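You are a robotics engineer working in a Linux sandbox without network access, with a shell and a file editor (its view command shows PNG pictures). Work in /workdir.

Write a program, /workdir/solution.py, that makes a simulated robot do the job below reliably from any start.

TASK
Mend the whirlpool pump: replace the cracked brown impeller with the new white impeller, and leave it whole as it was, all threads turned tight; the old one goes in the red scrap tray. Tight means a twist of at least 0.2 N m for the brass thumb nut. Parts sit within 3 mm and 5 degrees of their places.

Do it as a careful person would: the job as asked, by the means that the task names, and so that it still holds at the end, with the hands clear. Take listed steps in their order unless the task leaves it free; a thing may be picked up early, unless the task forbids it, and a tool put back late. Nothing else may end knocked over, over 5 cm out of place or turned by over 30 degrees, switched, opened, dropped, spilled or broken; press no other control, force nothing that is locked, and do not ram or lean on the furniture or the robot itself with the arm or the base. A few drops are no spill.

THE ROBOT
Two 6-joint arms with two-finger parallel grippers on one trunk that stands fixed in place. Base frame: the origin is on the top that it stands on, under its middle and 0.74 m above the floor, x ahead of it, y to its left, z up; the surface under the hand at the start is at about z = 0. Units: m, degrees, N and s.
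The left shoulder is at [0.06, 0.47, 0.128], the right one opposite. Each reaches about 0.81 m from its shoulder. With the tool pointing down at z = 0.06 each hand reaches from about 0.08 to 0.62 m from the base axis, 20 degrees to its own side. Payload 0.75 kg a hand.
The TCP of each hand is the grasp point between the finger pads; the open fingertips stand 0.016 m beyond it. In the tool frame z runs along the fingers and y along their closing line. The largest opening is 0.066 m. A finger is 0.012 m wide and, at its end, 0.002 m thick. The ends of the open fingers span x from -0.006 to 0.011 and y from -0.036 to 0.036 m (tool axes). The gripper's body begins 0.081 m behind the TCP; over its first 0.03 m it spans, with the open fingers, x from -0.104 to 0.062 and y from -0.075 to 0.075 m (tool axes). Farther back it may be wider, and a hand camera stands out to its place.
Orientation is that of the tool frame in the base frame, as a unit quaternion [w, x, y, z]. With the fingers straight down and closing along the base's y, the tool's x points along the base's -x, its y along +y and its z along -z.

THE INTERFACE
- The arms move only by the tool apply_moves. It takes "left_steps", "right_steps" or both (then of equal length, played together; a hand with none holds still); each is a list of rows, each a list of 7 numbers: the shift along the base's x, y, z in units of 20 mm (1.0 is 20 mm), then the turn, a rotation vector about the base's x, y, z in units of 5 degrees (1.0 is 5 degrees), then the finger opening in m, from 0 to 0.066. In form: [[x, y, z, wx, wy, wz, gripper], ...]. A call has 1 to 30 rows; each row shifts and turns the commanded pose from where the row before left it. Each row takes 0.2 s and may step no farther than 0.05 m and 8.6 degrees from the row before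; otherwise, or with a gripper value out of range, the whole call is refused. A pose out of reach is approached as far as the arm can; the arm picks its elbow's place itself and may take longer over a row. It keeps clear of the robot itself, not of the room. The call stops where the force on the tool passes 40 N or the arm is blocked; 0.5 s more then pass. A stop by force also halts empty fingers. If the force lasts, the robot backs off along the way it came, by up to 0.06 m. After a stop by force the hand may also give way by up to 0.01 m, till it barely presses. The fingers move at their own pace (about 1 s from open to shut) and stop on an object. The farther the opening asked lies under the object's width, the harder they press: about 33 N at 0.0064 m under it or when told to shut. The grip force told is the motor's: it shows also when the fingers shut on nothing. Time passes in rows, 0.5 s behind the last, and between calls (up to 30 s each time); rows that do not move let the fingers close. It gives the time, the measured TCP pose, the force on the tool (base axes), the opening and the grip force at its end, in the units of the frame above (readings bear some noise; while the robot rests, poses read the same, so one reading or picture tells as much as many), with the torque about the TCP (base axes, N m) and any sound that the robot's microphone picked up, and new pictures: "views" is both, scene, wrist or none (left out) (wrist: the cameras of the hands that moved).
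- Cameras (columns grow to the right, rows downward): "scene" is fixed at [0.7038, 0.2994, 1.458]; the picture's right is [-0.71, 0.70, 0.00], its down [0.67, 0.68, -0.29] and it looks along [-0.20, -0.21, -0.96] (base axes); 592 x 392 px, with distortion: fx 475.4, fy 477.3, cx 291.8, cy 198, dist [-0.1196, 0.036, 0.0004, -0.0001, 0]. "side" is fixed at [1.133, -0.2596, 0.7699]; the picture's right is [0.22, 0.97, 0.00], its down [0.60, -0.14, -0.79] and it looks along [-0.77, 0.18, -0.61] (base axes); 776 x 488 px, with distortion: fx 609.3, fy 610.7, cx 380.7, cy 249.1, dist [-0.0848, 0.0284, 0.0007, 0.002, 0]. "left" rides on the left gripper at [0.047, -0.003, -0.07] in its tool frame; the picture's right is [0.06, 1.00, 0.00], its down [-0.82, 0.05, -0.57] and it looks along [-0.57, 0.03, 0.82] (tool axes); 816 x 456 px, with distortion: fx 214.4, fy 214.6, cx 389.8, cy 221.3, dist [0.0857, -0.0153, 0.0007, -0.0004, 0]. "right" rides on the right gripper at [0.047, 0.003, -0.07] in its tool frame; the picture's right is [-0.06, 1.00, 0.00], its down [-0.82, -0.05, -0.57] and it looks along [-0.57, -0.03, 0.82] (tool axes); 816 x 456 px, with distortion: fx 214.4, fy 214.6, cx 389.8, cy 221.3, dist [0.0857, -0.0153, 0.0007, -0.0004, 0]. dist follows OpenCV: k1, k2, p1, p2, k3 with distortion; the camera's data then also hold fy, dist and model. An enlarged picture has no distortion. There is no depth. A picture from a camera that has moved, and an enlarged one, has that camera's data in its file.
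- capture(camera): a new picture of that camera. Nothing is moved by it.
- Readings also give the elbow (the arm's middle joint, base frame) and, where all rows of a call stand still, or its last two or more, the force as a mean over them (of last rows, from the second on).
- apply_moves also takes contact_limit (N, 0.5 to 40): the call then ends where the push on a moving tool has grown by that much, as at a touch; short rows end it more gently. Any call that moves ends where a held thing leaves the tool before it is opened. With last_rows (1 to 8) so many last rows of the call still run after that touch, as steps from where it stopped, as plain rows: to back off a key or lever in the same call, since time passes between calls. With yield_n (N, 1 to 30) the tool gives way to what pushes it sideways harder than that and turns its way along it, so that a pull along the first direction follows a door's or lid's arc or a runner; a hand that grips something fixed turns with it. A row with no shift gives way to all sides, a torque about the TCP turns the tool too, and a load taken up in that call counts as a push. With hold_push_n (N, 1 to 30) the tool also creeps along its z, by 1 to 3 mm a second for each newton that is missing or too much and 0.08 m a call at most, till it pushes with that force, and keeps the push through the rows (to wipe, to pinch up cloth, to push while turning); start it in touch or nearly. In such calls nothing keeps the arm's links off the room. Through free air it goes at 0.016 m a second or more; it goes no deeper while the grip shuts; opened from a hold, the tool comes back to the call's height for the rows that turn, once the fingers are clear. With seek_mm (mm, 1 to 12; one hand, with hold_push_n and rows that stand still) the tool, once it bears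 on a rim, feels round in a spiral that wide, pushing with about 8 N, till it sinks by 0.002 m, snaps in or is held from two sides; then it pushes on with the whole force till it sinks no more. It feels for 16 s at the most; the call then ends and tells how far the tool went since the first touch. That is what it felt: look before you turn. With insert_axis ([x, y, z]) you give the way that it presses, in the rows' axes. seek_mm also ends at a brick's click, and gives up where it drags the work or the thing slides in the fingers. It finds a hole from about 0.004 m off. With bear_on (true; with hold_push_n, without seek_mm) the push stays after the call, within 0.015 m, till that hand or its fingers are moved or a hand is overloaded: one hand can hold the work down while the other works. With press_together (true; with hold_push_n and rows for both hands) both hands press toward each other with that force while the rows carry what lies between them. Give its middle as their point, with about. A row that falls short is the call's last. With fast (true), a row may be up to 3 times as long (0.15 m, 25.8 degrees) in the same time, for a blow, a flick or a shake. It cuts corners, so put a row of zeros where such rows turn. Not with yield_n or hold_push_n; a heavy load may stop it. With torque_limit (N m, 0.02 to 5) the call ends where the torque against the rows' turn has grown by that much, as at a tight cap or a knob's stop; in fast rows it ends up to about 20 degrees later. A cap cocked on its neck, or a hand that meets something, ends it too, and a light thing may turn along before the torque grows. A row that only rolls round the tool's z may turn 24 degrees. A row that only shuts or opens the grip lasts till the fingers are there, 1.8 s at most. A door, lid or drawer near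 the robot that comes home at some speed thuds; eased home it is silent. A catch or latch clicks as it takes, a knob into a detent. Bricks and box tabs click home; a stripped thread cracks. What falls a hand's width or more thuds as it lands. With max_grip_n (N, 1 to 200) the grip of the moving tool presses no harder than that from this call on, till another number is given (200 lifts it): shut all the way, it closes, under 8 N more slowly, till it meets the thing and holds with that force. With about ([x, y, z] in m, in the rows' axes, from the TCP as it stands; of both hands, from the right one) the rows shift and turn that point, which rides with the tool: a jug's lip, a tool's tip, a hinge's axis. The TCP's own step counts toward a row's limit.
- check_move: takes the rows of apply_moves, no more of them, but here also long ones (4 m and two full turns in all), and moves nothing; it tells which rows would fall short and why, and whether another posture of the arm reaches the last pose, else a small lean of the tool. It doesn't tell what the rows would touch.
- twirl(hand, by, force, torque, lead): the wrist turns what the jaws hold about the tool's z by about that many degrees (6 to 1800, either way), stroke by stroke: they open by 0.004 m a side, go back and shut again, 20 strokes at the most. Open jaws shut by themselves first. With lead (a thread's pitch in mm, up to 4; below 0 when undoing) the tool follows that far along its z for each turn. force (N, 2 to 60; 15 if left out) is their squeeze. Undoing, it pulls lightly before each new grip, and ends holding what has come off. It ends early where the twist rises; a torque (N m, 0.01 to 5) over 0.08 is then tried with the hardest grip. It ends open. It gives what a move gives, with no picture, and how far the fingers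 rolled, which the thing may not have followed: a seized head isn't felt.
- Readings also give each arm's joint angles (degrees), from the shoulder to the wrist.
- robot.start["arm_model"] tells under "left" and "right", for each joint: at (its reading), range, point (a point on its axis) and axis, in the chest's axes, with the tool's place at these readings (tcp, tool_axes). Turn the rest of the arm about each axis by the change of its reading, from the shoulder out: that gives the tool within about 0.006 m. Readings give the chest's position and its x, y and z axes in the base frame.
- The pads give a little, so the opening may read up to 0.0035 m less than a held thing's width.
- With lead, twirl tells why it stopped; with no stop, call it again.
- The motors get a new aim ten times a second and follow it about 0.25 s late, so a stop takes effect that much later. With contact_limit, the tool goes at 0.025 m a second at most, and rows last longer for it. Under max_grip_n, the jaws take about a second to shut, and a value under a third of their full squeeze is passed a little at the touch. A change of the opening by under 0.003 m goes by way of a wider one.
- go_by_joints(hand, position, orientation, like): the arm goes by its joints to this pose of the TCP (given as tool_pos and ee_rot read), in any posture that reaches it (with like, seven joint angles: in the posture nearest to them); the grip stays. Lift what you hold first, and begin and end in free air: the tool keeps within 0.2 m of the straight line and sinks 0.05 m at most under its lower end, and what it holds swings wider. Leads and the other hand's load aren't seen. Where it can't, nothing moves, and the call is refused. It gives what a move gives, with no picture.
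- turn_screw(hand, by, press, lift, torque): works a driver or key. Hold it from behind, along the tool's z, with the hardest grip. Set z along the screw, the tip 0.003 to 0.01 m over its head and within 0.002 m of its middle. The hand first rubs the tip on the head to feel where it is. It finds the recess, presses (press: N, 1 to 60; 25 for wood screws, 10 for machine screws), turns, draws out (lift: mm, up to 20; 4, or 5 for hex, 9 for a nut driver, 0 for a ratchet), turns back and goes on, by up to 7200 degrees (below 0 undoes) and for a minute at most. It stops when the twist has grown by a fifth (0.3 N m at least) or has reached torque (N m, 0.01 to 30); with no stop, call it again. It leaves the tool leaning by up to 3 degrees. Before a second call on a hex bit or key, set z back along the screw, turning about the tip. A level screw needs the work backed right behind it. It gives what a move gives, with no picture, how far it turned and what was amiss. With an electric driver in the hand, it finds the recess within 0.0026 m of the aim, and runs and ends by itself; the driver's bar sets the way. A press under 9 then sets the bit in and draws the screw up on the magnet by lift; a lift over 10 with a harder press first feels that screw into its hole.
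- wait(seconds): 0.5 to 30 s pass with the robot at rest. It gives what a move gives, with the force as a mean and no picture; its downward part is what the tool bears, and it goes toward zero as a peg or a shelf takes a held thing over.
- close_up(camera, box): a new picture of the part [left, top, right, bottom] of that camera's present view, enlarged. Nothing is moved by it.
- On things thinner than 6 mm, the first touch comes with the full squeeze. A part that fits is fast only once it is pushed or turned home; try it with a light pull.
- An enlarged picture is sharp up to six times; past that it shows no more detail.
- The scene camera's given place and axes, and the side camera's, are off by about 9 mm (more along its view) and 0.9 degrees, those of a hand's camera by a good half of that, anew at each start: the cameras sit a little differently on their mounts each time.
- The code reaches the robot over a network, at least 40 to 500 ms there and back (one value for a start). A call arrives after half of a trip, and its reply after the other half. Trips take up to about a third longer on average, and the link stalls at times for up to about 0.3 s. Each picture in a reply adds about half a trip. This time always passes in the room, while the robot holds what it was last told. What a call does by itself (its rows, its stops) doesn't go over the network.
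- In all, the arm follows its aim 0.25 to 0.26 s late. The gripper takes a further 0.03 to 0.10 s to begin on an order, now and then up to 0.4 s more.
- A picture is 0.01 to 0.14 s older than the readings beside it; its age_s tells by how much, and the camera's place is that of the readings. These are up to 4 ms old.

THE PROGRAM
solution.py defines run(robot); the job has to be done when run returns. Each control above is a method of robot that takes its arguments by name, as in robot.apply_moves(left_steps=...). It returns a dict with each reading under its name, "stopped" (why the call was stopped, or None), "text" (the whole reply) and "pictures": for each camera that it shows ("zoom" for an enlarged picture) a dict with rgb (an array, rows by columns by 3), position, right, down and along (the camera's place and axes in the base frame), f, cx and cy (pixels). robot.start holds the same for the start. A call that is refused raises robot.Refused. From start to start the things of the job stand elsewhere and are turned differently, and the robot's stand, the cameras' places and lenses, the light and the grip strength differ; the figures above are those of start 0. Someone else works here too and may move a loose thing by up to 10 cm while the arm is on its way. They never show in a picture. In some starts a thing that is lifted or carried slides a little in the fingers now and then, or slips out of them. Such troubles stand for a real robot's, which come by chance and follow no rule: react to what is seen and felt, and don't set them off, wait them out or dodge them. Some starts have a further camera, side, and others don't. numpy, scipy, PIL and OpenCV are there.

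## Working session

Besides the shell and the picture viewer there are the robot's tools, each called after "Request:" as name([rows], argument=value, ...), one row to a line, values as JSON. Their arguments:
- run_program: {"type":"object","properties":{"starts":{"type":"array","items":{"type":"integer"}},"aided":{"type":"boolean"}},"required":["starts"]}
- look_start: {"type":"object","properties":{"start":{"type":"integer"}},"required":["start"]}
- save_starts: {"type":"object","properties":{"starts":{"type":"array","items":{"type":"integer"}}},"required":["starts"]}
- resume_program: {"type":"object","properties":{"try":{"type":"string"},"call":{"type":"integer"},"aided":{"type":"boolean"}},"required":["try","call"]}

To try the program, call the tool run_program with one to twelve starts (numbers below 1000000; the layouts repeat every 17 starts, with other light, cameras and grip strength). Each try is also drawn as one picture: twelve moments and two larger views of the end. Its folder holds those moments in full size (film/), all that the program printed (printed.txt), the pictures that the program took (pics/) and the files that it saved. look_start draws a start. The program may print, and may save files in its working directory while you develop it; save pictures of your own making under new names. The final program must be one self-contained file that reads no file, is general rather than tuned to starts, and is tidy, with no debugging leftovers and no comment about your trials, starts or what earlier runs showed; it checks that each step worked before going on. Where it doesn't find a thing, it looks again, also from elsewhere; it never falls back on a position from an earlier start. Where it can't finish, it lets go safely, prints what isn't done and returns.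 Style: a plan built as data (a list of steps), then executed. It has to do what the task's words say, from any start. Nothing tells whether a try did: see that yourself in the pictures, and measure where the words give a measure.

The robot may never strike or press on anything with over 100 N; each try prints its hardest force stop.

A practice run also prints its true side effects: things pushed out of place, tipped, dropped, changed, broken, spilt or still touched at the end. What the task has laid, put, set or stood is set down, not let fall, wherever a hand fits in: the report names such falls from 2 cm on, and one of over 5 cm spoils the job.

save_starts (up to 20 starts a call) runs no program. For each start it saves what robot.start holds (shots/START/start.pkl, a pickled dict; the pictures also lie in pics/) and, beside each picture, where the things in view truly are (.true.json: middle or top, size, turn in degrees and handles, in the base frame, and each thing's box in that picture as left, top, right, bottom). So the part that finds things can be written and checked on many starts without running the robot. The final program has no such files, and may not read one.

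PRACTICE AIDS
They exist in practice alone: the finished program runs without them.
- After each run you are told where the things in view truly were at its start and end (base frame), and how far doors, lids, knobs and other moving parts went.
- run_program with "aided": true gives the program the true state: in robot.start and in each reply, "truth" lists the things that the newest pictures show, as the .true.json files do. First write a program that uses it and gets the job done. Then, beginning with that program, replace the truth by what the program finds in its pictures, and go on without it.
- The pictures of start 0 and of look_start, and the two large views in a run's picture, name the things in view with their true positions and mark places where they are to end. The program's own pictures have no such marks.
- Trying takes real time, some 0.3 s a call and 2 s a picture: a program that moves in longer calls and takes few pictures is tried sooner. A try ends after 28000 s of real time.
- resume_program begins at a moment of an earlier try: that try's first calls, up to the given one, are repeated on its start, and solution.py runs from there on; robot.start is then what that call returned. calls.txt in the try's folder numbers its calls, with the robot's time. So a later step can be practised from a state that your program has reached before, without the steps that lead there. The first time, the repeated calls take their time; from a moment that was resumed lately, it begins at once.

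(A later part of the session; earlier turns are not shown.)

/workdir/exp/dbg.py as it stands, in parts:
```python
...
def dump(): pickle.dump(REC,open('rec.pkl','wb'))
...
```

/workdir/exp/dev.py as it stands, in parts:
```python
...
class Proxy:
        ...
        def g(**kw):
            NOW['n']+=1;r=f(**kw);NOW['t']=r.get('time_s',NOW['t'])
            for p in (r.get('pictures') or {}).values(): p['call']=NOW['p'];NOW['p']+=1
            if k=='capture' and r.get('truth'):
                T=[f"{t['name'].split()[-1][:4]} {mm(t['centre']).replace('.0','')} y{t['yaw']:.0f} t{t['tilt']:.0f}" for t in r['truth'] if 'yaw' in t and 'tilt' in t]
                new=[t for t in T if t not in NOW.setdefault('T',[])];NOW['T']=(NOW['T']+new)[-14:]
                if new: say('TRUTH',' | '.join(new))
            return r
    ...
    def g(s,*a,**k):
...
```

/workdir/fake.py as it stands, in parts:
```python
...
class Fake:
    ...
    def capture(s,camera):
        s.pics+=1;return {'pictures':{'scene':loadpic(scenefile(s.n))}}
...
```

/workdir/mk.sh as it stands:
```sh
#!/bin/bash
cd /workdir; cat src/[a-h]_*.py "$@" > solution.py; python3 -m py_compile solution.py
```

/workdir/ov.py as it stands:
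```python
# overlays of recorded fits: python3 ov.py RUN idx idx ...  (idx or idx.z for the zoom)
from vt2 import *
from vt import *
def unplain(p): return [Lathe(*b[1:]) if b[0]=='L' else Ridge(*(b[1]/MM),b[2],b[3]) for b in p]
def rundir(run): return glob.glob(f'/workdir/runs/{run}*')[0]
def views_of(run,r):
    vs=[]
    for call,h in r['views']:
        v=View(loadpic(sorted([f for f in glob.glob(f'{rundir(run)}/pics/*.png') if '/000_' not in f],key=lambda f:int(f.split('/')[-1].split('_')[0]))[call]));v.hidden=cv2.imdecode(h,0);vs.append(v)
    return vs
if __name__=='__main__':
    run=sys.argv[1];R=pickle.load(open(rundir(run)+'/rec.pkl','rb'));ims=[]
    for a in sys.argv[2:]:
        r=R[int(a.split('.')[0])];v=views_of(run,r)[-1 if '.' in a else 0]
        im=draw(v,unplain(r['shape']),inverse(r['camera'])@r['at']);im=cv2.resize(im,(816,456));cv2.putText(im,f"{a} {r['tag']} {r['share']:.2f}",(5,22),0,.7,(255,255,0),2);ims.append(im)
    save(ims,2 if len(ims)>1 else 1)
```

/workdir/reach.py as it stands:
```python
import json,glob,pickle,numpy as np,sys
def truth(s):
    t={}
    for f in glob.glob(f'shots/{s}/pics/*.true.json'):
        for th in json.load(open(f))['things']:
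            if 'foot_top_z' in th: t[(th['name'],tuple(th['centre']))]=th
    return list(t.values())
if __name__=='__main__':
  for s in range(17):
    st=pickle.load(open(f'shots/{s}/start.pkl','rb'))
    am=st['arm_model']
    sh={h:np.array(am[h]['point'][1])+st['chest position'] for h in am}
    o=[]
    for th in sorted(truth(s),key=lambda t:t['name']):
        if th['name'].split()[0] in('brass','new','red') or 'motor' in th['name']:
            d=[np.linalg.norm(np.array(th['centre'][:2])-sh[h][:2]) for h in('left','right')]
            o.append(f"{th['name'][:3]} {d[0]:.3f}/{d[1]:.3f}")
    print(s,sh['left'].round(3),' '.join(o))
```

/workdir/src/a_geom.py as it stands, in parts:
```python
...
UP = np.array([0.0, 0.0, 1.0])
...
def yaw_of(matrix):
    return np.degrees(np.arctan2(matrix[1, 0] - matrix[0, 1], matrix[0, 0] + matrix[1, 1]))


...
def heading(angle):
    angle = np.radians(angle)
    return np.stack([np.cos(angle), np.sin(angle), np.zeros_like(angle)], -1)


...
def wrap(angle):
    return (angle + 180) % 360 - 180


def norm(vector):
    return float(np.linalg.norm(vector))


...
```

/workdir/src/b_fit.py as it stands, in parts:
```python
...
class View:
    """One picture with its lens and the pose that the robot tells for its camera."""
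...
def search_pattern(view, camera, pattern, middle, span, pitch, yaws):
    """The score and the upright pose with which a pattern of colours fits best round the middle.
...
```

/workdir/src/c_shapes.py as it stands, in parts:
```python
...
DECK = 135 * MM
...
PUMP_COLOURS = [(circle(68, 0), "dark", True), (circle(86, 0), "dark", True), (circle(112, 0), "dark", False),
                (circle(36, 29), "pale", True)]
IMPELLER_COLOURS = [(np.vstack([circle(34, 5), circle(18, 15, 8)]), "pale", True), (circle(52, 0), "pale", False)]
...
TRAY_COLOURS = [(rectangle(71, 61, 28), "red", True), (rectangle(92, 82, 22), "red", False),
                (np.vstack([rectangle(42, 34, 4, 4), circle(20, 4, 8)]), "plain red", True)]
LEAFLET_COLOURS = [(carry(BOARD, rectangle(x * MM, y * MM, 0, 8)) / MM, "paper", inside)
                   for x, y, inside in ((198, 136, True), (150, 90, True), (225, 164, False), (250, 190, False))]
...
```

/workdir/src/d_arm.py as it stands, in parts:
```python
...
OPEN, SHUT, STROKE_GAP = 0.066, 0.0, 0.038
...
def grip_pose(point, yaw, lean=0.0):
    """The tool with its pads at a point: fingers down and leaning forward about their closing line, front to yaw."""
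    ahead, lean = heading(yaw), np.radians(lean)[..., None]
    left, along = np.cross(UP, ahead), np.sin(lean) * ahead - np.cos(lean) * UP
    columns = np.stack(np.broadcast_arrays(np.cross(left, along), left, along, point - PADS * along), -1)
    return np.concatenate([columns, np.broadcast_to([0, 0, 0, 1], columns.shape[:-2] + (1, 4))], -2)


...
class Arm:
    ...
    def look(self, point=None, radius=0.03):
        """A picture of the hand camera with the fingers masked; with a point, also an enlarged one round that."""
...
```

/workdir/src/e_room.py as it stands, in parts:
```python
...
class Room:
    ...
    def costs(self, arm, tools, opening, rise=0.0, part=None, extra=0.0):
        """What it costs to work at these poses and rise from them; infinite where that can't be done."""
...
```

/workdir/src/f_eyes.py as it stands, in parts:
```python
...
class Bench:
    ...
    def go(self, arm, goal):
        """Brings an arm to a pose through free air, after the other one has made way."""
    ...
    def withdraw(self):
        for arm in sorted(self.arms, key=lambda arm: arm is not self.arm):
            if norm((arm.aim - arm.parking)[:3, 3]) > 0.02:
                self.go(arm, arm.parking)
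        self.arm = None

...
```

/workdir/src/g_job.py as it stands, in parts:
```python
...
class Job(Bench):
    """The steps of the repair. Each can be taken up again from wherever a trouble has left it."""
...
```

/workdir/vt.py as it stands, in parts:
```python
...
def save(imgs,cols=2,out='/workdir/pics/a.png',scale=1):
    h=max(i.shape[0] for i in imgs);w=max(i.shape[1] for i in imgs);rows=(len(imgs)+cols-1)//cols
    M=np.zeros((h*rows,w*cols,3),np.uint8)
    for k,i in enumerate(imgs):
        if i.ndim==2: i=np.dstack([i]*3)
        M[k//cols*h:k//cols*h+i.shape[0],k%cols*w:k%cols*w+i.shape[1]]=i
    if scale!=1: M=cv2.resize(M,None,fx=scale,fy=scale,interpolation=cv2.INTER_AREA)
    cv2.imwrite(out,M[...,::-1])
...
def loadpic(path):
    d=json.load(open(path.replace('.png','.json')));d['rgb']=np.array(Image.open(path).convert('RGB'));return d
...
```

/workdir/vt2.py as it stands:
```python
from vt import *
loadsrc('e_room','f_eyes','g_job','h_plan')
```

View /workdir/pics/a.png

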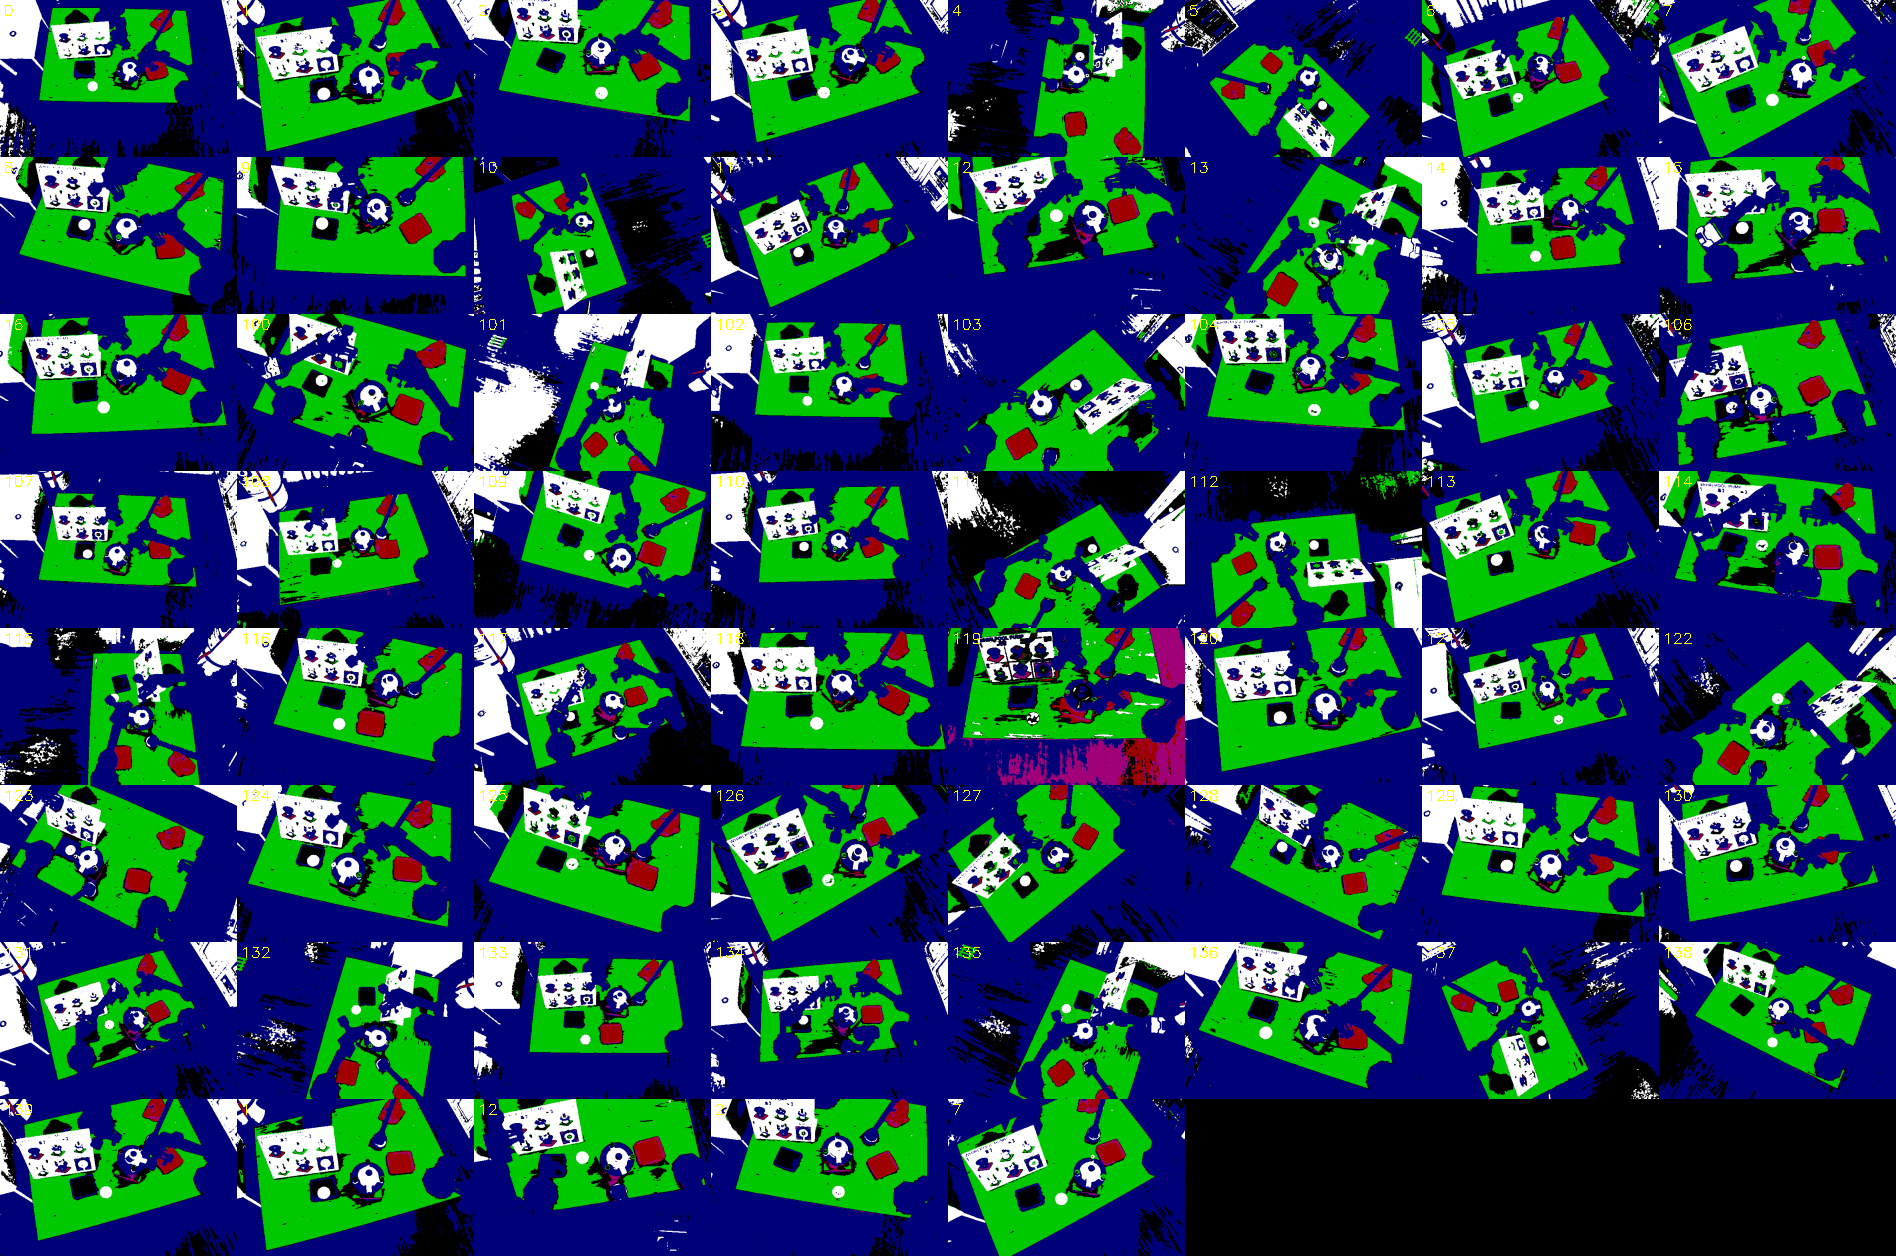

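```bash
cd /workdir && export OMP_NUM_THREADS=1 && cat > t33.py <<'E'
from ov import *
from reach import truth
L=[(f'shots/{s}/pics/000_scene.png',s,s) for s in [*range(17),*range(100,140)]]
for d in sorted(glob.glob('runs/011_*')+glob.glob('runs/017_*')+glob.glob('runs/02[03]_*')):
    f=sorted(f for f in glob.glob(d+'/pics/0*scene.png') if '/000_' not in f);n=int(d.split('start')[1])
    if f: L.append((f[0],n%17,f'r{n}'))
k,m=int(sys.argv[1]),int(sys.argv[2]);bad=[];S=[]
for f,s,name in L[k::m]:
    v=View(loadpic(f));cam=v.pose;mid=np.array([.25,0,0]);T=truth(s)+truth(s%17);g=lambda k:[t for t in T if k in t['name']];out=[];ok=True;sc=[]
    for key,pat,z,pitch,yaws in (('motor',PUMP_COLOURS,DECK,.015,[0]),('leaflet',LEAFLET_COLOURS,0,.025,np.arange(0,360,12)),('red scrap',TRAY_COLOURS,0,.02,np.arange(0,180,20)),('white',IMPELLER_COLOURS,0,.01,[0])):
        score,at=search_pattern(v,cam,pat,mid+UP*z,.6,pitch,yaws)
        if not g(key): out.append('?');sc.append(np.nan);continue
        t=g(key)[0];e=norm(at[:2,3]-t['centre'][:2])*1000;dy=abs(wrap(yaw_of(at)-t['yaw'])) if key=='leaflet' else 0
        good=e<55 and dy<8;ok&=good;out.append(f"{key[:4]} {score:.2f} {e:.0f}{'' if not dy else f'/{dy:.0f}'}{'' if good else '!!'}");sc.append(score if good else np.nan)
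    S.append(sc)
    if not ok: print(name,*out,sep=' | ',flush=True)
print(np.nanpercentile(S,[0,10,50],axis=0))
E
(python3 t33.py 0 2 > /tmp/a.txt & python3 t33.py 1 2 > /tmp/b.txt; wait); cat /tmp/a.txt /tmp/b.txt; python3 - <<'E'
import cv2,numpy as np
a=cv2.imread('shots/119/pics/000_scene.png');b=cv2.imread('shots/106/pics/000_scene.png');c=cv2.imread('shots/114/pics/000_scene.png')
cv2.imwrite('pics/a.png',np.hstack([a,b,c]))
E
```

```text
4 | moto 0.88 23 | leaf 0.79 154/108!! | red  1.00 16 | whit 1.00 29
101 | moto 0.80 7 | leaf 0.77 222/97!! | red  1.00 3 | whit 1.00 6
111 | moto 0.81 17 | leaf 0.82 20/178!! | red  1.00 21 | whit 1.00 12
115 | moto 0.89 6 | leaf 0.77 202/12!! | red  0.85 11 | whit 0.82 399!!
119 | moto 0.69 451!! | leaf 0.83 22/2 | red  0.74 372!! | whit 0.85 7
121 | moto 0.86 5 | leaf 1.00 9/0 | red  0.64 863!! | whit 1.00 4
129 | moto 0.86 15 | leaf 0.88 23/1 | red  0.64 805!! | whit 1.00 20
139 | moto 0.81 33 | leaf 0.97 28/1 | red  0.64 788!! | whit 1.00 33
[[0.781 0.805 0.75  0.854]
 [0.797 0.886 0.85  0.979]
 [0.875 0.947 1.    1.   ]]
1 | moto 0.94 38 | leaf 0.98 34/0 | red  0.64 809!! | whit 1.00 38
3 | moto 0.84 9 | leaf 0.97 23/1 | red  0.64 770!! | whit 1.00 18
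11 | moto 0.88 20 | leaf 0.99 16/1 | red  0.64 805!! | whit 1.00 25
102 | moto 0.86 19 | leaf 0.99 13/1 | red  0.64 809!! | whit 1.00 14
104 | moto 0.91 20 | leaf 0.96 30/1 | red  0.64 789!! | whit 0.96 17
114 | moto 0.80 7 | leaf 0.80 23/141!! | red  0.99 16 | whit 0.98 11
120 | moto 0.92 15 | leaf 0.98 15/1 | red  0.64 803!! | whit 1.00 22
130 | moto 0.89 17 | leaf 0.93 28/1 | red  0.64 631!! | whit 1.00 21
132 | moto 0.92 15 | leaf 0.77 249/106!! | red  1.00 19 | whit 1.00 22
138 | moto 0.88 28 | leaf 0.99 41/1 | red  0.64 814!! | whit 1.00 24
[[0.781 0.805 0.764 0.896]
 [0.842 0.86  0.878 0.977]
 [0.891 0.952 1.    1.   ]]
```

View /workdir/pics/a.png

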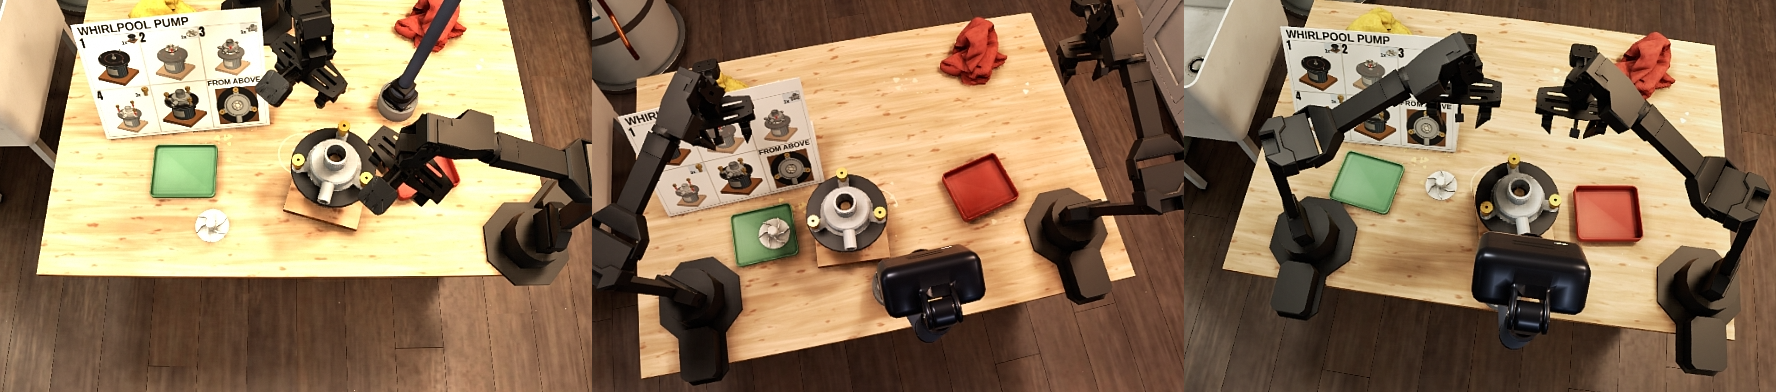

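```bash
cd /workdir && cat > exp/x4.py <<'E'

# ---- experiment: pictures from high poses
def run(robot):
    job=Job(robot);job.withdraw();out=[robot.capture(camera='scene')['pictures']['scene']];cams=[]
    for arm in job.arms:
        s=-np.sign(arm.shoulder[1])
        for waist,r,spin,lean in ((0,.24,0,15),(70,.2,10,25),(55,.40,25,45),(55,.40,25,10)):
            job.go(arm,grip_pose(arm.shoulder*[1,1,0]+r*heading(s*waist)+UP*.34,s*(waist+spin),lean))
            v=arm.look()[0];cams.append((arm.camera,cv2.imencode('.png',v.hidden)[1]))
    pickle.dump(cams,open('cams.pkl','wb'))
E
./mk.sh exp/dev.py exp/x4.py
```

```text
(no output)
```

Request:
run_program(starts=[4,101,111,115,132,119,114,106], aided=true)

```text
start 4: the program crashed; ended at 6 s after 4 calls; force stops 0; side effects: none; picture: runs/026_start4/film.png
truly, at the start (base frame, m): pump motor middle [0.166, 0.075, 0.081], turned -94.0 degrees; pump cover middle [0.166, 0.075, 0.167], turned -94.0 degrees; new white impeller middle [0.192, 0.267, 0.02], turned -64.0 degrees; brass thumb nut middle [0.244, 0.07, 0.16], turned -94.0 degrees; brass thumb nut middle [0.144, 0.15, 0.16], turned -94.0 degrees; brass thumb nut middle [0.135, 0.004, 0.16], turned -94.0 degrees; cracked brown impeller middle [0.166, 0.075, 0.155], turned -94.0 degrees; scrap top [0.208, -0.276, 0.004], turned -77.0 degrees; pump leaflet middle [0.395, 0.332, 0.133], turned -88.0 degrees; green spares tray middle [0.195, 0.293, 0.007], turned -88.0 degrees; red scrap tray middle [0.208, -0.276, 0.015], turned -77.0 degrees; red t-shirt middle [0.62, -0.381, 0.034]
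truly, at the end (base frame, m): pump motor middle [0.166, 0.075, 0.081], turned -94.0 degrees; pump cover middle [0.166, 0.075, 0.167], turned -94.0 degrees; new white impeller middle [0.192, 0.267, 0.02], turned -64.0 degrees; brass thumb nut middle [0.244, 0.07, 0.16], turned -94.0 degrees; brass thumb nut middle [0.144, 0.15, 0.16], turned -94.0 degrees; brass thumb nut middle [0.135, 0.004, 0.16], turned -94.0 degrees; cracked brown impeller middle [0.166, 0.075, 0.155], turned -94.0 degrees; scrap top [0.208, -0.276, 0.004], turned -77.0 degrees; pump leaflet middle [0.395, 0.332, 0.133], turned -88.0 degrees; red scrap tray middle [0.208, -0.276, 0.015], turned -77.0 degrees; green spares tray middle [0.195, 0.293, 0.007], turned -88.0 degrees; red t-shirt middle [0.62, -0.381, 0.034]; yellow t-shirt middle [0.61, 0.401, 0.034]
Traceback (most recent call last):
  File "solution.py", line 1942, in run
    job.go(arm,grip_pose(arm.shoulder*[1,1,0]+r*heading(s*waist)+UP*.34,s*(waist+spin),lean))
    ~~~~~~^^^^^^^^^^^^^^^^^^^^^^^^^^^^^^^^^^^^^^^^^^^^^^^^^^^^^^^^^^^^^^^^^^^^^^^^^^^^^^^^^^^
  File "solution.py", line 1196, in go
    arm.follow(self.room.route(arm, goal))
               ~~~~~~~~~~~~~~~^^^^^^^^^^^
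  File "solution.py", line 1163, in route
    raise Trouble(f"the {arm.side} arm finds no free way")
<run_path>.Trouble: the left arm finds no free way

start 101: the program crashed; ended at 14 s after 6 calls; force stops 0; side effects: none; picture: runs/026_start101/film.png
truly, at the start (base frame, m): pump motor middle [0.26, -0.054, 0.081], turned 176.0 degrees; pump cover middle [0.26, -0.054, 0.167], turned 176.0 degrees; new white impeller middle [0.508, -0.018, 0.016], turned -156.0 degrees; brass thumb nut middle [0.254, -0.132, 0.16], turned 176.0 degrees; brass thumb nut middle [0.335, -0.033, 0.16], turned 176.0 degrees; brass thumb nut middle [0.189, -0.022, 0.16], turned 176.0 degrees; cracked brown impeller middle [0.26, -0.054, 0.155], turned 176.0 degrees; scrap top [0.05, 0.215, 0.004], turned 104.0 degrees; red scrap tray middle [0.05, 0.215, 0.015], turned 104.0 degrees; green spares tray middle [0.514, -0.182, 0.007], turned 139.0 degrees; pump leaflet middle [0.448, -0.39, 0.133], turned 135.0 degrees
truly, at the end (base frame, m): pump motor middle [0.26, -0.054, 0.081], turned 176.0 degrees; pump cover middle [0.26, -0.054, 0.167], turned 176.0 degrees; new white impeller middle [0.508, -0.018, 0.016], turned -156.0 degrees; brass thumb nut middle [0.254, -0.132, 0.16], turned 176.0 degrees; brass thumb nut middle [0.335, -0.033, 0.16], turned 176.0 degrees; brass thumb nut middle [0.189, -0.022, 0.16], turned 176.0 degrees; cracked brown impeller middle [0.26, -0.054, 0.155], turned 176.0 degrees; scrap top [0.05, 0.215, 0.004], turned 104.0 degrees; pump leaflet middle [0.448, -0.39, 0.133], turned 135.0 degrees; yellow t-shirt middle [0.277, -0.573, 0.034]
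Traceback (most recent call last):
  File "solution.py", line 1942, in run
    job.go(arm,grip_pose(arm.shoulder*[1,1,0]+r*heading(s*waist)+UP*.34,s*(waist+spin),lean))
    ~~~~~~^^^^^^^^^^^^^^^^^^^^^^^^^^^^^^^^^^^^^^^^^^^^^^^^^^^^^^^^^^^^^^^^^^^^^^^^^^^^^^^^^^^
  File "solution.py", line 1196, in go
    arm.follow(self.room.route(arm, goal))
               ~~~~~~~~~~~~~~~^^^^^^^^^^^
  File "solution.py", line 1163, in route
    raise Trouble(f"the {arm.side} arm finds no free way")
<run_path>.Trouble: the left arm finds no free way

start 111: the program crashed; ended at 13 s after 6 calls; force stops 0; side effects: none; picture: runs/026_start111/film.png
truly, at the start (base frame, m): pump motor middle [0.234, -0.069, 0.081], turned 177.0 degrees; pump cover middle [0.234, -0.068, 0.167], turned 177.0 degrees; new white impeller middle [0.517, -0.246, 0.02], turned -14.0 degrees; brass thumb nut middle [0.23, -0.147, 0.16], turned 177.0 degrees; brass thumb nut middle [0.308, -0.046, 0.16], turned 177.0 degrees; brass thumb nut middle [0.162, -0.039, 0.16], turned 177.0 degrees; cracked brown impeller middle [0.234, -0.069, 0.155], turned 177.0 degrees; scrap top [0.099, 0.185, 0.004], turned 168.0 degrees; red scrap tray middle [0.099, 0.185, 0.015], turned 168.0 degrees; pump leaflet middle [0.414, -0.407, 0.133], turned 129.0 degrees; green spares tray middle [0.524, -0.21, 0.007], turned 129.0 degrees
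truly, at the end (base frame, m): pump motor middle [0.234, -0.069, 0.081], turned 177.0 degrees; pump cover middle [0.234, -0.068, 0.167], turned 177.0 degrees; new white impeller middle [0.517, -0.246, 0.02], turned -14.0 degrees; brass thumb nut middle [0.23, -0.147, 0.16], turned 177.0 degrees; brass thumb nut middle [0.308, -0.046, 0.16], turned 177.0 degrees; brass thumb nut middle [0.162, -0.039, 0.16], turned 177.0 degrees; cracked brown impeller middle [0.234, -0.069, 0.155], turned 177.0 degrees; scrap top [0.099, 0.185, 0.004], turned 168.0 degrees; pump leaflet middle [0.414, -0.407, 0.133], turned 129.0 degrees; yellow t-shirt middle [0.277, -0.573, 0.034]
Traceback (most recent call last):
  File "solution.py", line 1942, in run
    job.go(arm,grip_pose(arm.shoulder*[1,1,0]+r*heading(s*waist)+UP*.34,s*(waist+spin),lean))
    ~~~~~~^^^^^^^^^^^^^^^^^^^^^^^^^^^^^^^^^^^^^^^^^^^^^^^^^^^^^^^^^^^^^^^^^^^^^^^^^^^^^^^^^^^
  File "solution.py", line 1196, in go
    arm.follow(self.room.route(arm, goal))
               ~~~~~~~~~~~~~~~^^^^^^^^^^^
  File "solution.py", line 1163, in route
    raise Trouble(f"the {arm.side} arm finds no free way")
<run_path>.Trouble: the left arm finds no free way

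start 115: the program crashed; ended at 17 s after 6 calls; force stops 0; side effects: none; picture: runs/026_start115/film.png
truly, at the start (base frame, m): pump motor middle [0.191, -0.05, 0.081], turned 123.0 degrees; pump cover middle [0.192, -0.05, 0.167], turned 123.0 degrees; new white impeller middle [0.472, -0.052, 0.016], turned -157.0 degrees; brass thumb nut middle [0.126, -0.093, 0.16], turned 123.0 degrees; brass thumb nut middle [0.254, -0.096, 0.16], turned 123.0 degrees; brass thumb nut middle [0.173, 0.026, 0.16], turned 123.0 degrees; cracked brown impeller middle [0.191, -0.05, 0.155], turned 123.0 degrees; scrap top [0.089, 0.254, 0.004], turned 137.0 degrees; pump leaflet middle [0.386, -0.376, 0.133], turned 138.0 degrees; red scrap tray middle [0.089, 0.254, 0.015], turned 137.0 degrees; green spares tray middle [0.525, -0.188, 0.007], turned 149.0 degrees
truly, at the end (base frame, m): pump motor middle [0.191, -0.05, 0.081], turned 123.0 degrees; pump cover middle [0.192, -0.05, 0.167], turned 123.0 degrees; new white impeller middle [0.472, -0.052, 0.016], turned -157.0 degrees; brass thumb nut middle [0.126, -0.093, 0.16], turned 123.0 degrees; brass thumb nut middle [0.254, -0.096, 0.16], turned 123.0 degrees; brass thumb nut middle [0.173, 0.026, 0.16], turned 123.0 degrees; cracked brown impeller middle [0.191, -0.05, 0.155], turned 123.0 degrees; scrap top [0.089, 0.254, 0.004], turned 137.0 degrees; pump leaflet middle [0.386, -0.376, 0.133], turned 138.0 degrees; yellow t-shirt middle [0.277, -0.573, 0.034]
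Traceback (most recent call last):
  File "solution.py", line 1942, in run
    job.go(arm,grip_pose(arm.shoulder*[1,1,0]+r*heading(s*waist)+UP*.34,s*(waist+spin),lean))
    ~~~~~~^^^^^^^^^^^^^^^^^^^^^^^^^^^^^^^^^^^^^^^^^^^^^^^^^^^^^^^^^^^^^^^^^^^^^^^^^^^^^^^^^^^
  File "solution.py", line 1196, in go
    arm.follow(self.room.route(arm, goal))
               ~~~~~~~~~~~~~~~^^^^^^^^^^^
  File "solution.py", line 1163, in route
    raise Trouble(f"the {arm.side} arm finds no free way")
<run_path>.Trouble: the left arm finds no free way

start 132: the program crashed; ended at 15 s after 6 calls; force stops 0; side effects: none; picture: runs/026_start132/film.png
truly, at the start (base frame, m): pump motor middle [0.191, -0.05, 0.081], turned 123.0 degrees; pump cover middle [0.192, -0.05, 0.167], turned 123.0 degrees; new white impeller middle [0.472, -0.052, 0.016], turned -157.0 degrees; brass thumb nut middle [0.126, -0.093, 0.16], turned 123.0 degrees; brass thumb nut middle [0.254, -0.096, 0.16], turned 123.0 degrees; brass thumb nut middle [0.173, 0.026, 0.16], turned 123.0 degrees; cracked brown impeller middle [0.191, -0.05, 0.155], turned 123.0 degrees; scrap top [0.089, 0.254, 0.004], turned 137.0 degrees; pump leaflet middle [0.386, -0.376, 0.133], turned 138.0 degrees; green spares tray middle [0.525, -0.188, 0.007], turned 149.0 degrees; red scrap tray middle [0.089, 0.254, 0.015], turned 137.0 degrees
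truly, at the end (base frame, m): pump motor middle [0.191, -0.05, 0.081], turned 123.0 degrees; pump cover middle [0.192, -0.05, 0.167], turned 123.0 degrees; new white impeller middle [0.472, -0.052, 0.016], turned -157.0 degrees; brass thumb nut middle [0.126, -0.093, 0.16], turned 123.0 degrees; brass thumb nut middle [0.254, -0.096, 0.16], turned 123.0 degrees; brass thumb nut middle [0.173, 0.026, 0.16], turned 123.0 degrees; cracked brown impeller middle [0.191, -0.05, 0.155], turned 123.0 degrees; scrap top [0.089, 0.254, 0.004], turned 137.0 degrees; pump leaflet middle [0.386, -0.376, 0.133], turned 138.0 degrees; yellow t-shirt middle [0.277, -0.573, 0.034]
Traceback (most recent call last):
  File "solution.py", line 1942, in run
    job.go(arm,grip_pose(arm.shoulder*[1,1,0]+r*heading(s*waist)+UP*.34,s*(waist+spin),lean))
    ~~~~~~^^^^^^^^^^^^^^^^^^^^^^^^^^^^^^^^^^^^^^^^^^^^^^^^^^^^^^^^^^^^^^^^^^^^^^^^^^^^^^^^^^^
  File "solution.py", line 1196, in go
    arm.follow(self.room.route(arm, goal))
               ~~~~~~~~~~~~~~~^^^^^^^^^^^
  File "solution.py", line 1163, in route
    raise Trouble(f"the {arm.side} arm finds no free way")
<run_path>.Trouble: the left arm finds no free way

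start 119: the program crashed; ended at 13 s after 6 calls; force stops 0; side effects: none; picture: runs/026_start119/film.png
truly, at the start (base frame, m): pump motor middle [0.295, 0.034, 0.081], turned 119.0 degrees; pump cover middle [0.295, 0.034, 0.167], turned 119.0 degrees; new white impeller middle [0.561, -0.096, 0.016], turned -178.0 degrees; brass thumb nut middle [0.227, -0.004, 0.16], turned 119.0 degrees; brass thumb nut middle [0.354, -0.017, 0.16], turned 119.0 degrees; brass thumb nut middle [0.283, 0.111, 0.16], turned 119.0 degrees; cracked brown impeller middle [0.295, 0.034, 0.155], turned 119.0 degrees; red scrap tray middle [0.098, 0.16, 0.015], turned 150.0 degrees; pump leaflet middle [0.378, -0.398, 0.133], turned 140.0 degrees; green spares tray middle [0.516, -0.248, 0.007], turned 135.0 degrees
truly, at the end (base frame, m): pump motor middle [0.295, 0.034, 0.081], turned 119.0 degrees; pump cover middle [0.295, 0.034, 0.167], turned 119.0 degrees; new white impeller middle [0.561, -0.096, 0.016], turned -178.0 degrees; brass thumb nut middle [0.227, -0.004, 0.16], turned 119.0 degrees; brass thumb nut middle [0.354, -0.017, 0.16], turned 119.0 degrees; brass thumb nut middle [0.283, 0.111, 0.16], turned 119.0 degrees; cracked brown impeller middle [0.295, 0.034, 0.155], turned 119.0 degrees; scrap top [0.098, 0.16, 0.004], turned 150.0 degrees; pump leaflet middle [0.378, -0.398, 0.133], turned 140.0 degrees; yellow t-shirt middle [0.277, -0.644, 0.034]
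Traceback (most recent call last):
  File "solution.py", line 1942, in run
    job.go(arm,grip_pose(arm.shoulder*[1,1,0]+r*heading(s*waist)+UP*.34,s*(waist+spin),lean))
    ~~~~~~^^^^^^^^^^^^^^^^^^^^^^^^^^^^^^^^^^^^^^^^^^^^^^^^^^^^^^^^^^^^^^^^^^^^^^^^^^^^^^^^^^^
  File "solution.py", line 1196, in go
    arm.follow(self.room.route(arm, goal))
               ~~~~~~~~~~~~~~~^^^^^^^^^^^
  File "solution.py", line 1163, in route
    raise Trouble(f"the {arm.side} arm finds no free way")
<run_path>.Trouble: the left arm finds no free way

start 114: the program crashed; ended at 16 s after 6 calls; force stops 0; side effects: none; picture: runs/026_start114/film.png
truly, at the start (base frame, m): pump motor middle [0.176, -0.008, 0.081], turned -76.0 degrees; pump cover middle [0.175, -0.008, 0.167], turned -76.0 degrees; new white impeller middle [0.241, 0.181, 0.016], turned 150.0 degrees; brass thumb nut middle [0.251, 0.011, 0.16], turned -76.0 degrees; brass thumb nut middle [0.132, 0.057, 0.16], turned -76.0 degrees; brass thumb nut middle [0.168, -0.085, 0.16], turned -76.0 degrees; cracked brown impeller middle [0.176, -0.008, 0.155], turned -76.0 degrees; scrap top [0.217, -0.238, 0.004], turned -82.0 degrees; red scrap tray middle [0.217, -0.238, 0.015], turned -82.0 degrees; pump leaflet middle [0.426, 0.373, 0.133], turned -88.0 degrees; green spares tray middle [0.222, 0.369, 0.007], turned -98.0 degrees
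truly, at the end (base frame, m): pump motor middle [0.176, -0.008, 0.081], turned -76.0 degrees; pump cover middle [0.175, -0.008, 0.167], turned -76.0 degrees; new white impeller middle [0.241, 0.181, 0.016], turned 150.0 degrees; brass thumb nut middle [0.251, 0.011, 0.16], turned -76.0 degrees; brass thumb nut middle [0.132, 0.057, 0.16], turned -76.0 degrees; brass thumb nut middle [0.168, -0.085, 0.16], turned -76.0 degrees; cracked brown impeller middle [0.176, -0.008, 0.155], turned -76.0 degrees; scrap top [0.217, -0.238, 0.004], turned -82.0 degrees; pump leaflet middle [0.426, 0.373, 0.133], turned -88.0 degrees; green spares tray middle [0.222, 0.369, 0.007], turned -98.0 degrees; red scrap tray middle [0.217, -0.238, 0.015], turned -82.0 degrees
Traceback (most recent call last):
  File "solution.py", line 1942, in run
    job.go(arm,grip_pose(arm.shoulder*[1,1,0]+r*heading(s*waist)+UP*.34,s*(waist+spin),lean))
    ~~~~~~^^^^^^^^^^^^^^^^^^^^^^^^^^^^^^^^^^^^^^^^^^^^^^^^^^^^^^^^^^^^^^^^^^^^^^^^^^^^^^^^^^^
  File "solution.py", line 1196, in go
    arm.follow(self.room.route(arm, goal))
               ~~~~~~~~~~~~~~~^^^^^^^^^^^
  File "solution.py", line 1163, in route
    raise Trouble(f"the {arm.side} arm finds no free way")
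<run_path>.Trouble: the left arm finds no free way

start 106: the program crashed; ended at 5 s after 4 calls; force stops 0; side effects: none; picture: runs/026_start106/film.png
truly, at the start (base frame, m): pump motor middle [0.166, 0.075, 0.081], turned -94.0 degrees; pump cover middle [0.166, 0.075, 0.167], turned -94.0 degrees; new white impeller middle [0.192, 0.267, 0.02], turned -64.0 degrees; brass thumb nut middle [0.244, 0.07, 0.16], turned -94.0 degrees; brass thumb nut middle [0.144, 0.15, 0.16], turned -94.0 degrees; brass thumb nut middle [0.135, 0.004, 0.16], turned -94.0 degrees; cracked brown impeller middle [0.166, 0.075, 0.155], turned -94.0 degrees; scrap top [0.208, -0.276, 0.004], turned -77.0 degrees; pump leaflet middle [0.395, 0.332, 0.133], turned -88.0 degrees; green spares tray middle [0.195, 0.293, 0.007], turned -88.0 degrees; red scrap tray middle [0.208, -0.276, 0.015], turned -77.0 degrees; yellow t-shirt middle [0.61, 0.401, 0.034]; red t-shirt middle [0.62, -0.381, 0.034]
truly, at the end (base frame, m): pump motor middle [0.166, 0.075, 0.081], turned -94.0 degrees; pump cover middle [0.166, 0.075, 0.167], turned -94.0 degrees; new white impeller middle [0.192, 0.267, 0.02], turned -64.0 degrees; brass thumb nut middle [0.244, 0.07, 0.16], turned -94.0 degrees; brass thumb nut middle [0.144, 0.15, 0.16], turned -94.0 degrees; brass thumb nut middle [0.135, 0.004, 0.16], turned -94.0 degrees; cracked brown impeller middle [0.166, 0.075, 0.155], turned -94.0 degrees; scrap top [0.208, -0.276, 0.004], turned -77.0 degrees; pump leaflet middle [0.395, 0.332, 0.133], turned -88.0 degrees; red scrap tray middle [0.208, -0.276, 0.015], turned -77.0 degrees; green spares tray middle [0.195, 0.293, 0.007], turned -88.0 degrees; red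 t-shirt middle [0.62, -0.381, 0.034]; yellow t-shirt middle [0.61, 0.401, 0.034]
Traceback (most recent call last):
  File "solution.py", line 1942, in run
    job.go(arm,grip_pose(arm.shoulder*[1,1,0]+r*heading(s*waist)+UP*.34,s*(waist+spin),lean))
    ~~~~~~^^^^^^^^^^^^^^^^^^^^^^^^^^^^^^^^^^^^^^^^^^^^^^^^^^^^^^^^^^^^^^^^^^^^^^^^^^^^^^^^^^^
  File "solution.py", line 1196, in go
    arm.follow(self.room.route(arm, goal))
               ~~~~~~~~~~~~~~~^^^^^^^^^^^
  File "solution.py", line 1163, in route
    raise Trouble(f"the {arm.side} arm finds no free way")
<run_path>.Trouble: the left arm finds no free way
```

```bash
cd /workdir && export OMP_NUM_THREADS=1 && cat > t34.py <<'E'
from ov import *
from reach import truth
ims=[]
for d in sorted(glob.glob('runs/026_*')):
    f=sorted(f for f in glob.glob(d+'/pics/0*scene.png') if '/000_' not in f)[0];s=int(d.split('start')[1])
    v=View(loadpic(f));cam=v.pose;mid=np.array([.25,0,0]);T=truth(s)+truth(s%17);g=lambda k:[t for t in T if k in t['name']];out=[]
    for key,pat,z,pitch,yaws in (('motor',PUMP_COLOURS,DECK,.015,[0]),('leaflet',LEAFLET_COLOURS,0,.025,np.arange(0,360,12)),('red scrap',TRAY_COLOURS,0,.02,np.arange(0,180,20)),('white',IMPELLER_COLOURS,0,.01,[0])):
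        score,at=search_pattern(v,cam,pat,mid+UP*z,.6,pitch,yaws)
        t=g(key)[0];e=norm(at[:2,3]-t['centre'][:2])*1000;dy=abs(wrap(yaw_of(at)-t['yaw'])) if key=='leaflet' else 0
        good=e<55 and dy<8;out.append(f"{key[:4]} {score:.2f} {e:.0f}{'' if not dy else f'/{dy:.0f}'}{'' if good else '!!'}")
    print(s,*out,sep=' | ');ims.append(cv2.putText(cv2.resize(v.rgb,(474,314)),str(s),(3,15),0,.6,(255,255,0),2))
save(ims,4)
from fake import Fake
job=Job(Fake(0));arm=job.arms[0]
for r in (.24,.3,.4,.48):
  print(r,[(spin,lean) for spin in (0,30,60) for lean in (0,15,25,35,45,55) if np.isfinite(job.room.costs(arm,grip_pose(arm.shoulder*[1,1,0]+r*heading(-55)+UP*.34,-55-spin,lean)[None],OPEN)[0])])
E
python3 t34.py
```

```text
101 | moto 0.89 5 | leaf 0.80 14/1 | red  1.00 3 | whit 1.00 3
106 | moto 0.91 1 | leaf 0.96 11/0 | red  0.99 8 | whit 1.00 2
111 | moto 0.88 13 | leaf 0.84 18/180!! | red  1.00 21 | whit 1.00 12
114 | moto 0.91 10 | leaf 0.93 7/2 | red  0.97 13 | whit 1.00 11
115 | moto 0.92 6 | leaf 0.89 6 | red  1.00 5 | whit 1.00 1
119 | moto 0.73 14 | leaf 0.84 17/1 | red  0.93 13 | whit 0.85 7
132 | moto 0.91 15 | leaf 0.84 24 | red  1.00 20 | whit 1.00 22
4 | moto 0.84 26 | leaf 0.87 25/4 | red  1.00 17 | whit 1.00 28
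0.24 [(0, 0), (0, 15), (0, 25), (30, 0), (30, 15), (30, 25), (60, 0), (60, 15), (60, 25), (60, 35), (60, 45), (60, 55)]
0.3 [(0, 0), (0, 15), (0, 25), (0, 35), (0, 45), (30, 0), (30, 15), (30, 25), (30, 35), (30, 45), (30, 55), (60, 0), (60, 15), (60, 25), (60, 35), (60, 45), (60, 55)]
0.4 [(0, 0), (0, 15), (0, 25), (0, 35), (0, 45), (0, 55), (30, 0), (30, 15), (30, 25), (30, 35), (30, 45), (30, 55), (60, 0), (60, 15), (60, 25), (60, 35), (60, 45), (60, 55)]
0.48 [(0, 25), (0, 35), (0, 45), (0, 55), (30, 25), (30, 35), (30, 45), (30, 55), (60, 35), (60, 45), (60, 55)]
```

View /workdir/pics/a.png

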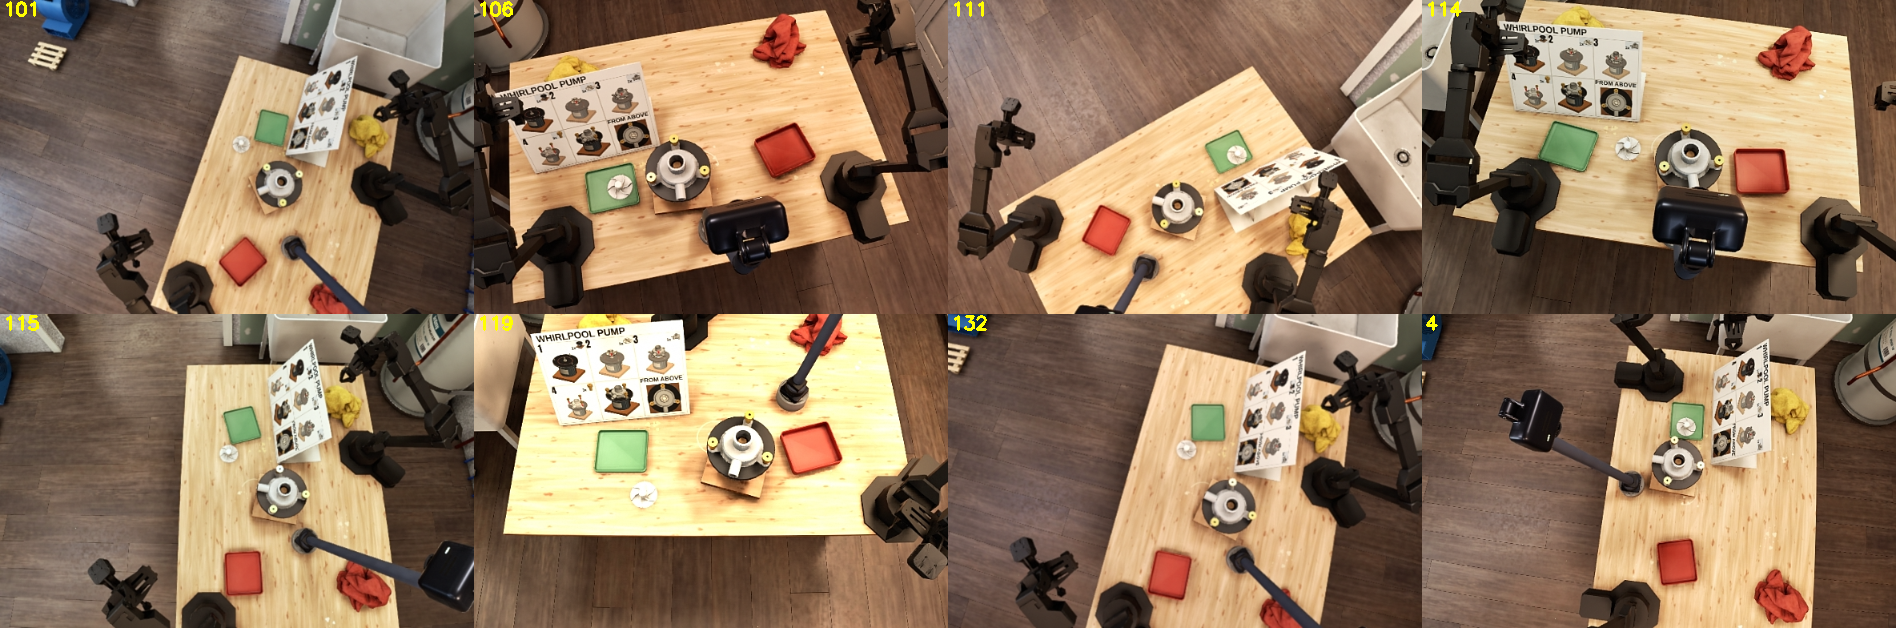

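```bash
cd /workdir && export OMP_NUM_THREADS=1 && ls shots/*/pics/000_side.png | wc -l; ls -d shots/* | wc -l; cat > t35.py <<'E'
from ov import *
ims=[]
for s in [*range(17),*range(100,140)]:
    try: v=View(loadpic(f'shots/{s}/pics/000_side.png'))
    except Exception: continue
    ims.append(cv2.putText(cv2.resize(v.rgb,(237,149),interpolation=cv2.INTER_AREA),str(s),(3,15),0,.5,(255,255,0),1))
save(ims[:32],8)
E
python3 t35.py
```

```text
57
57
```

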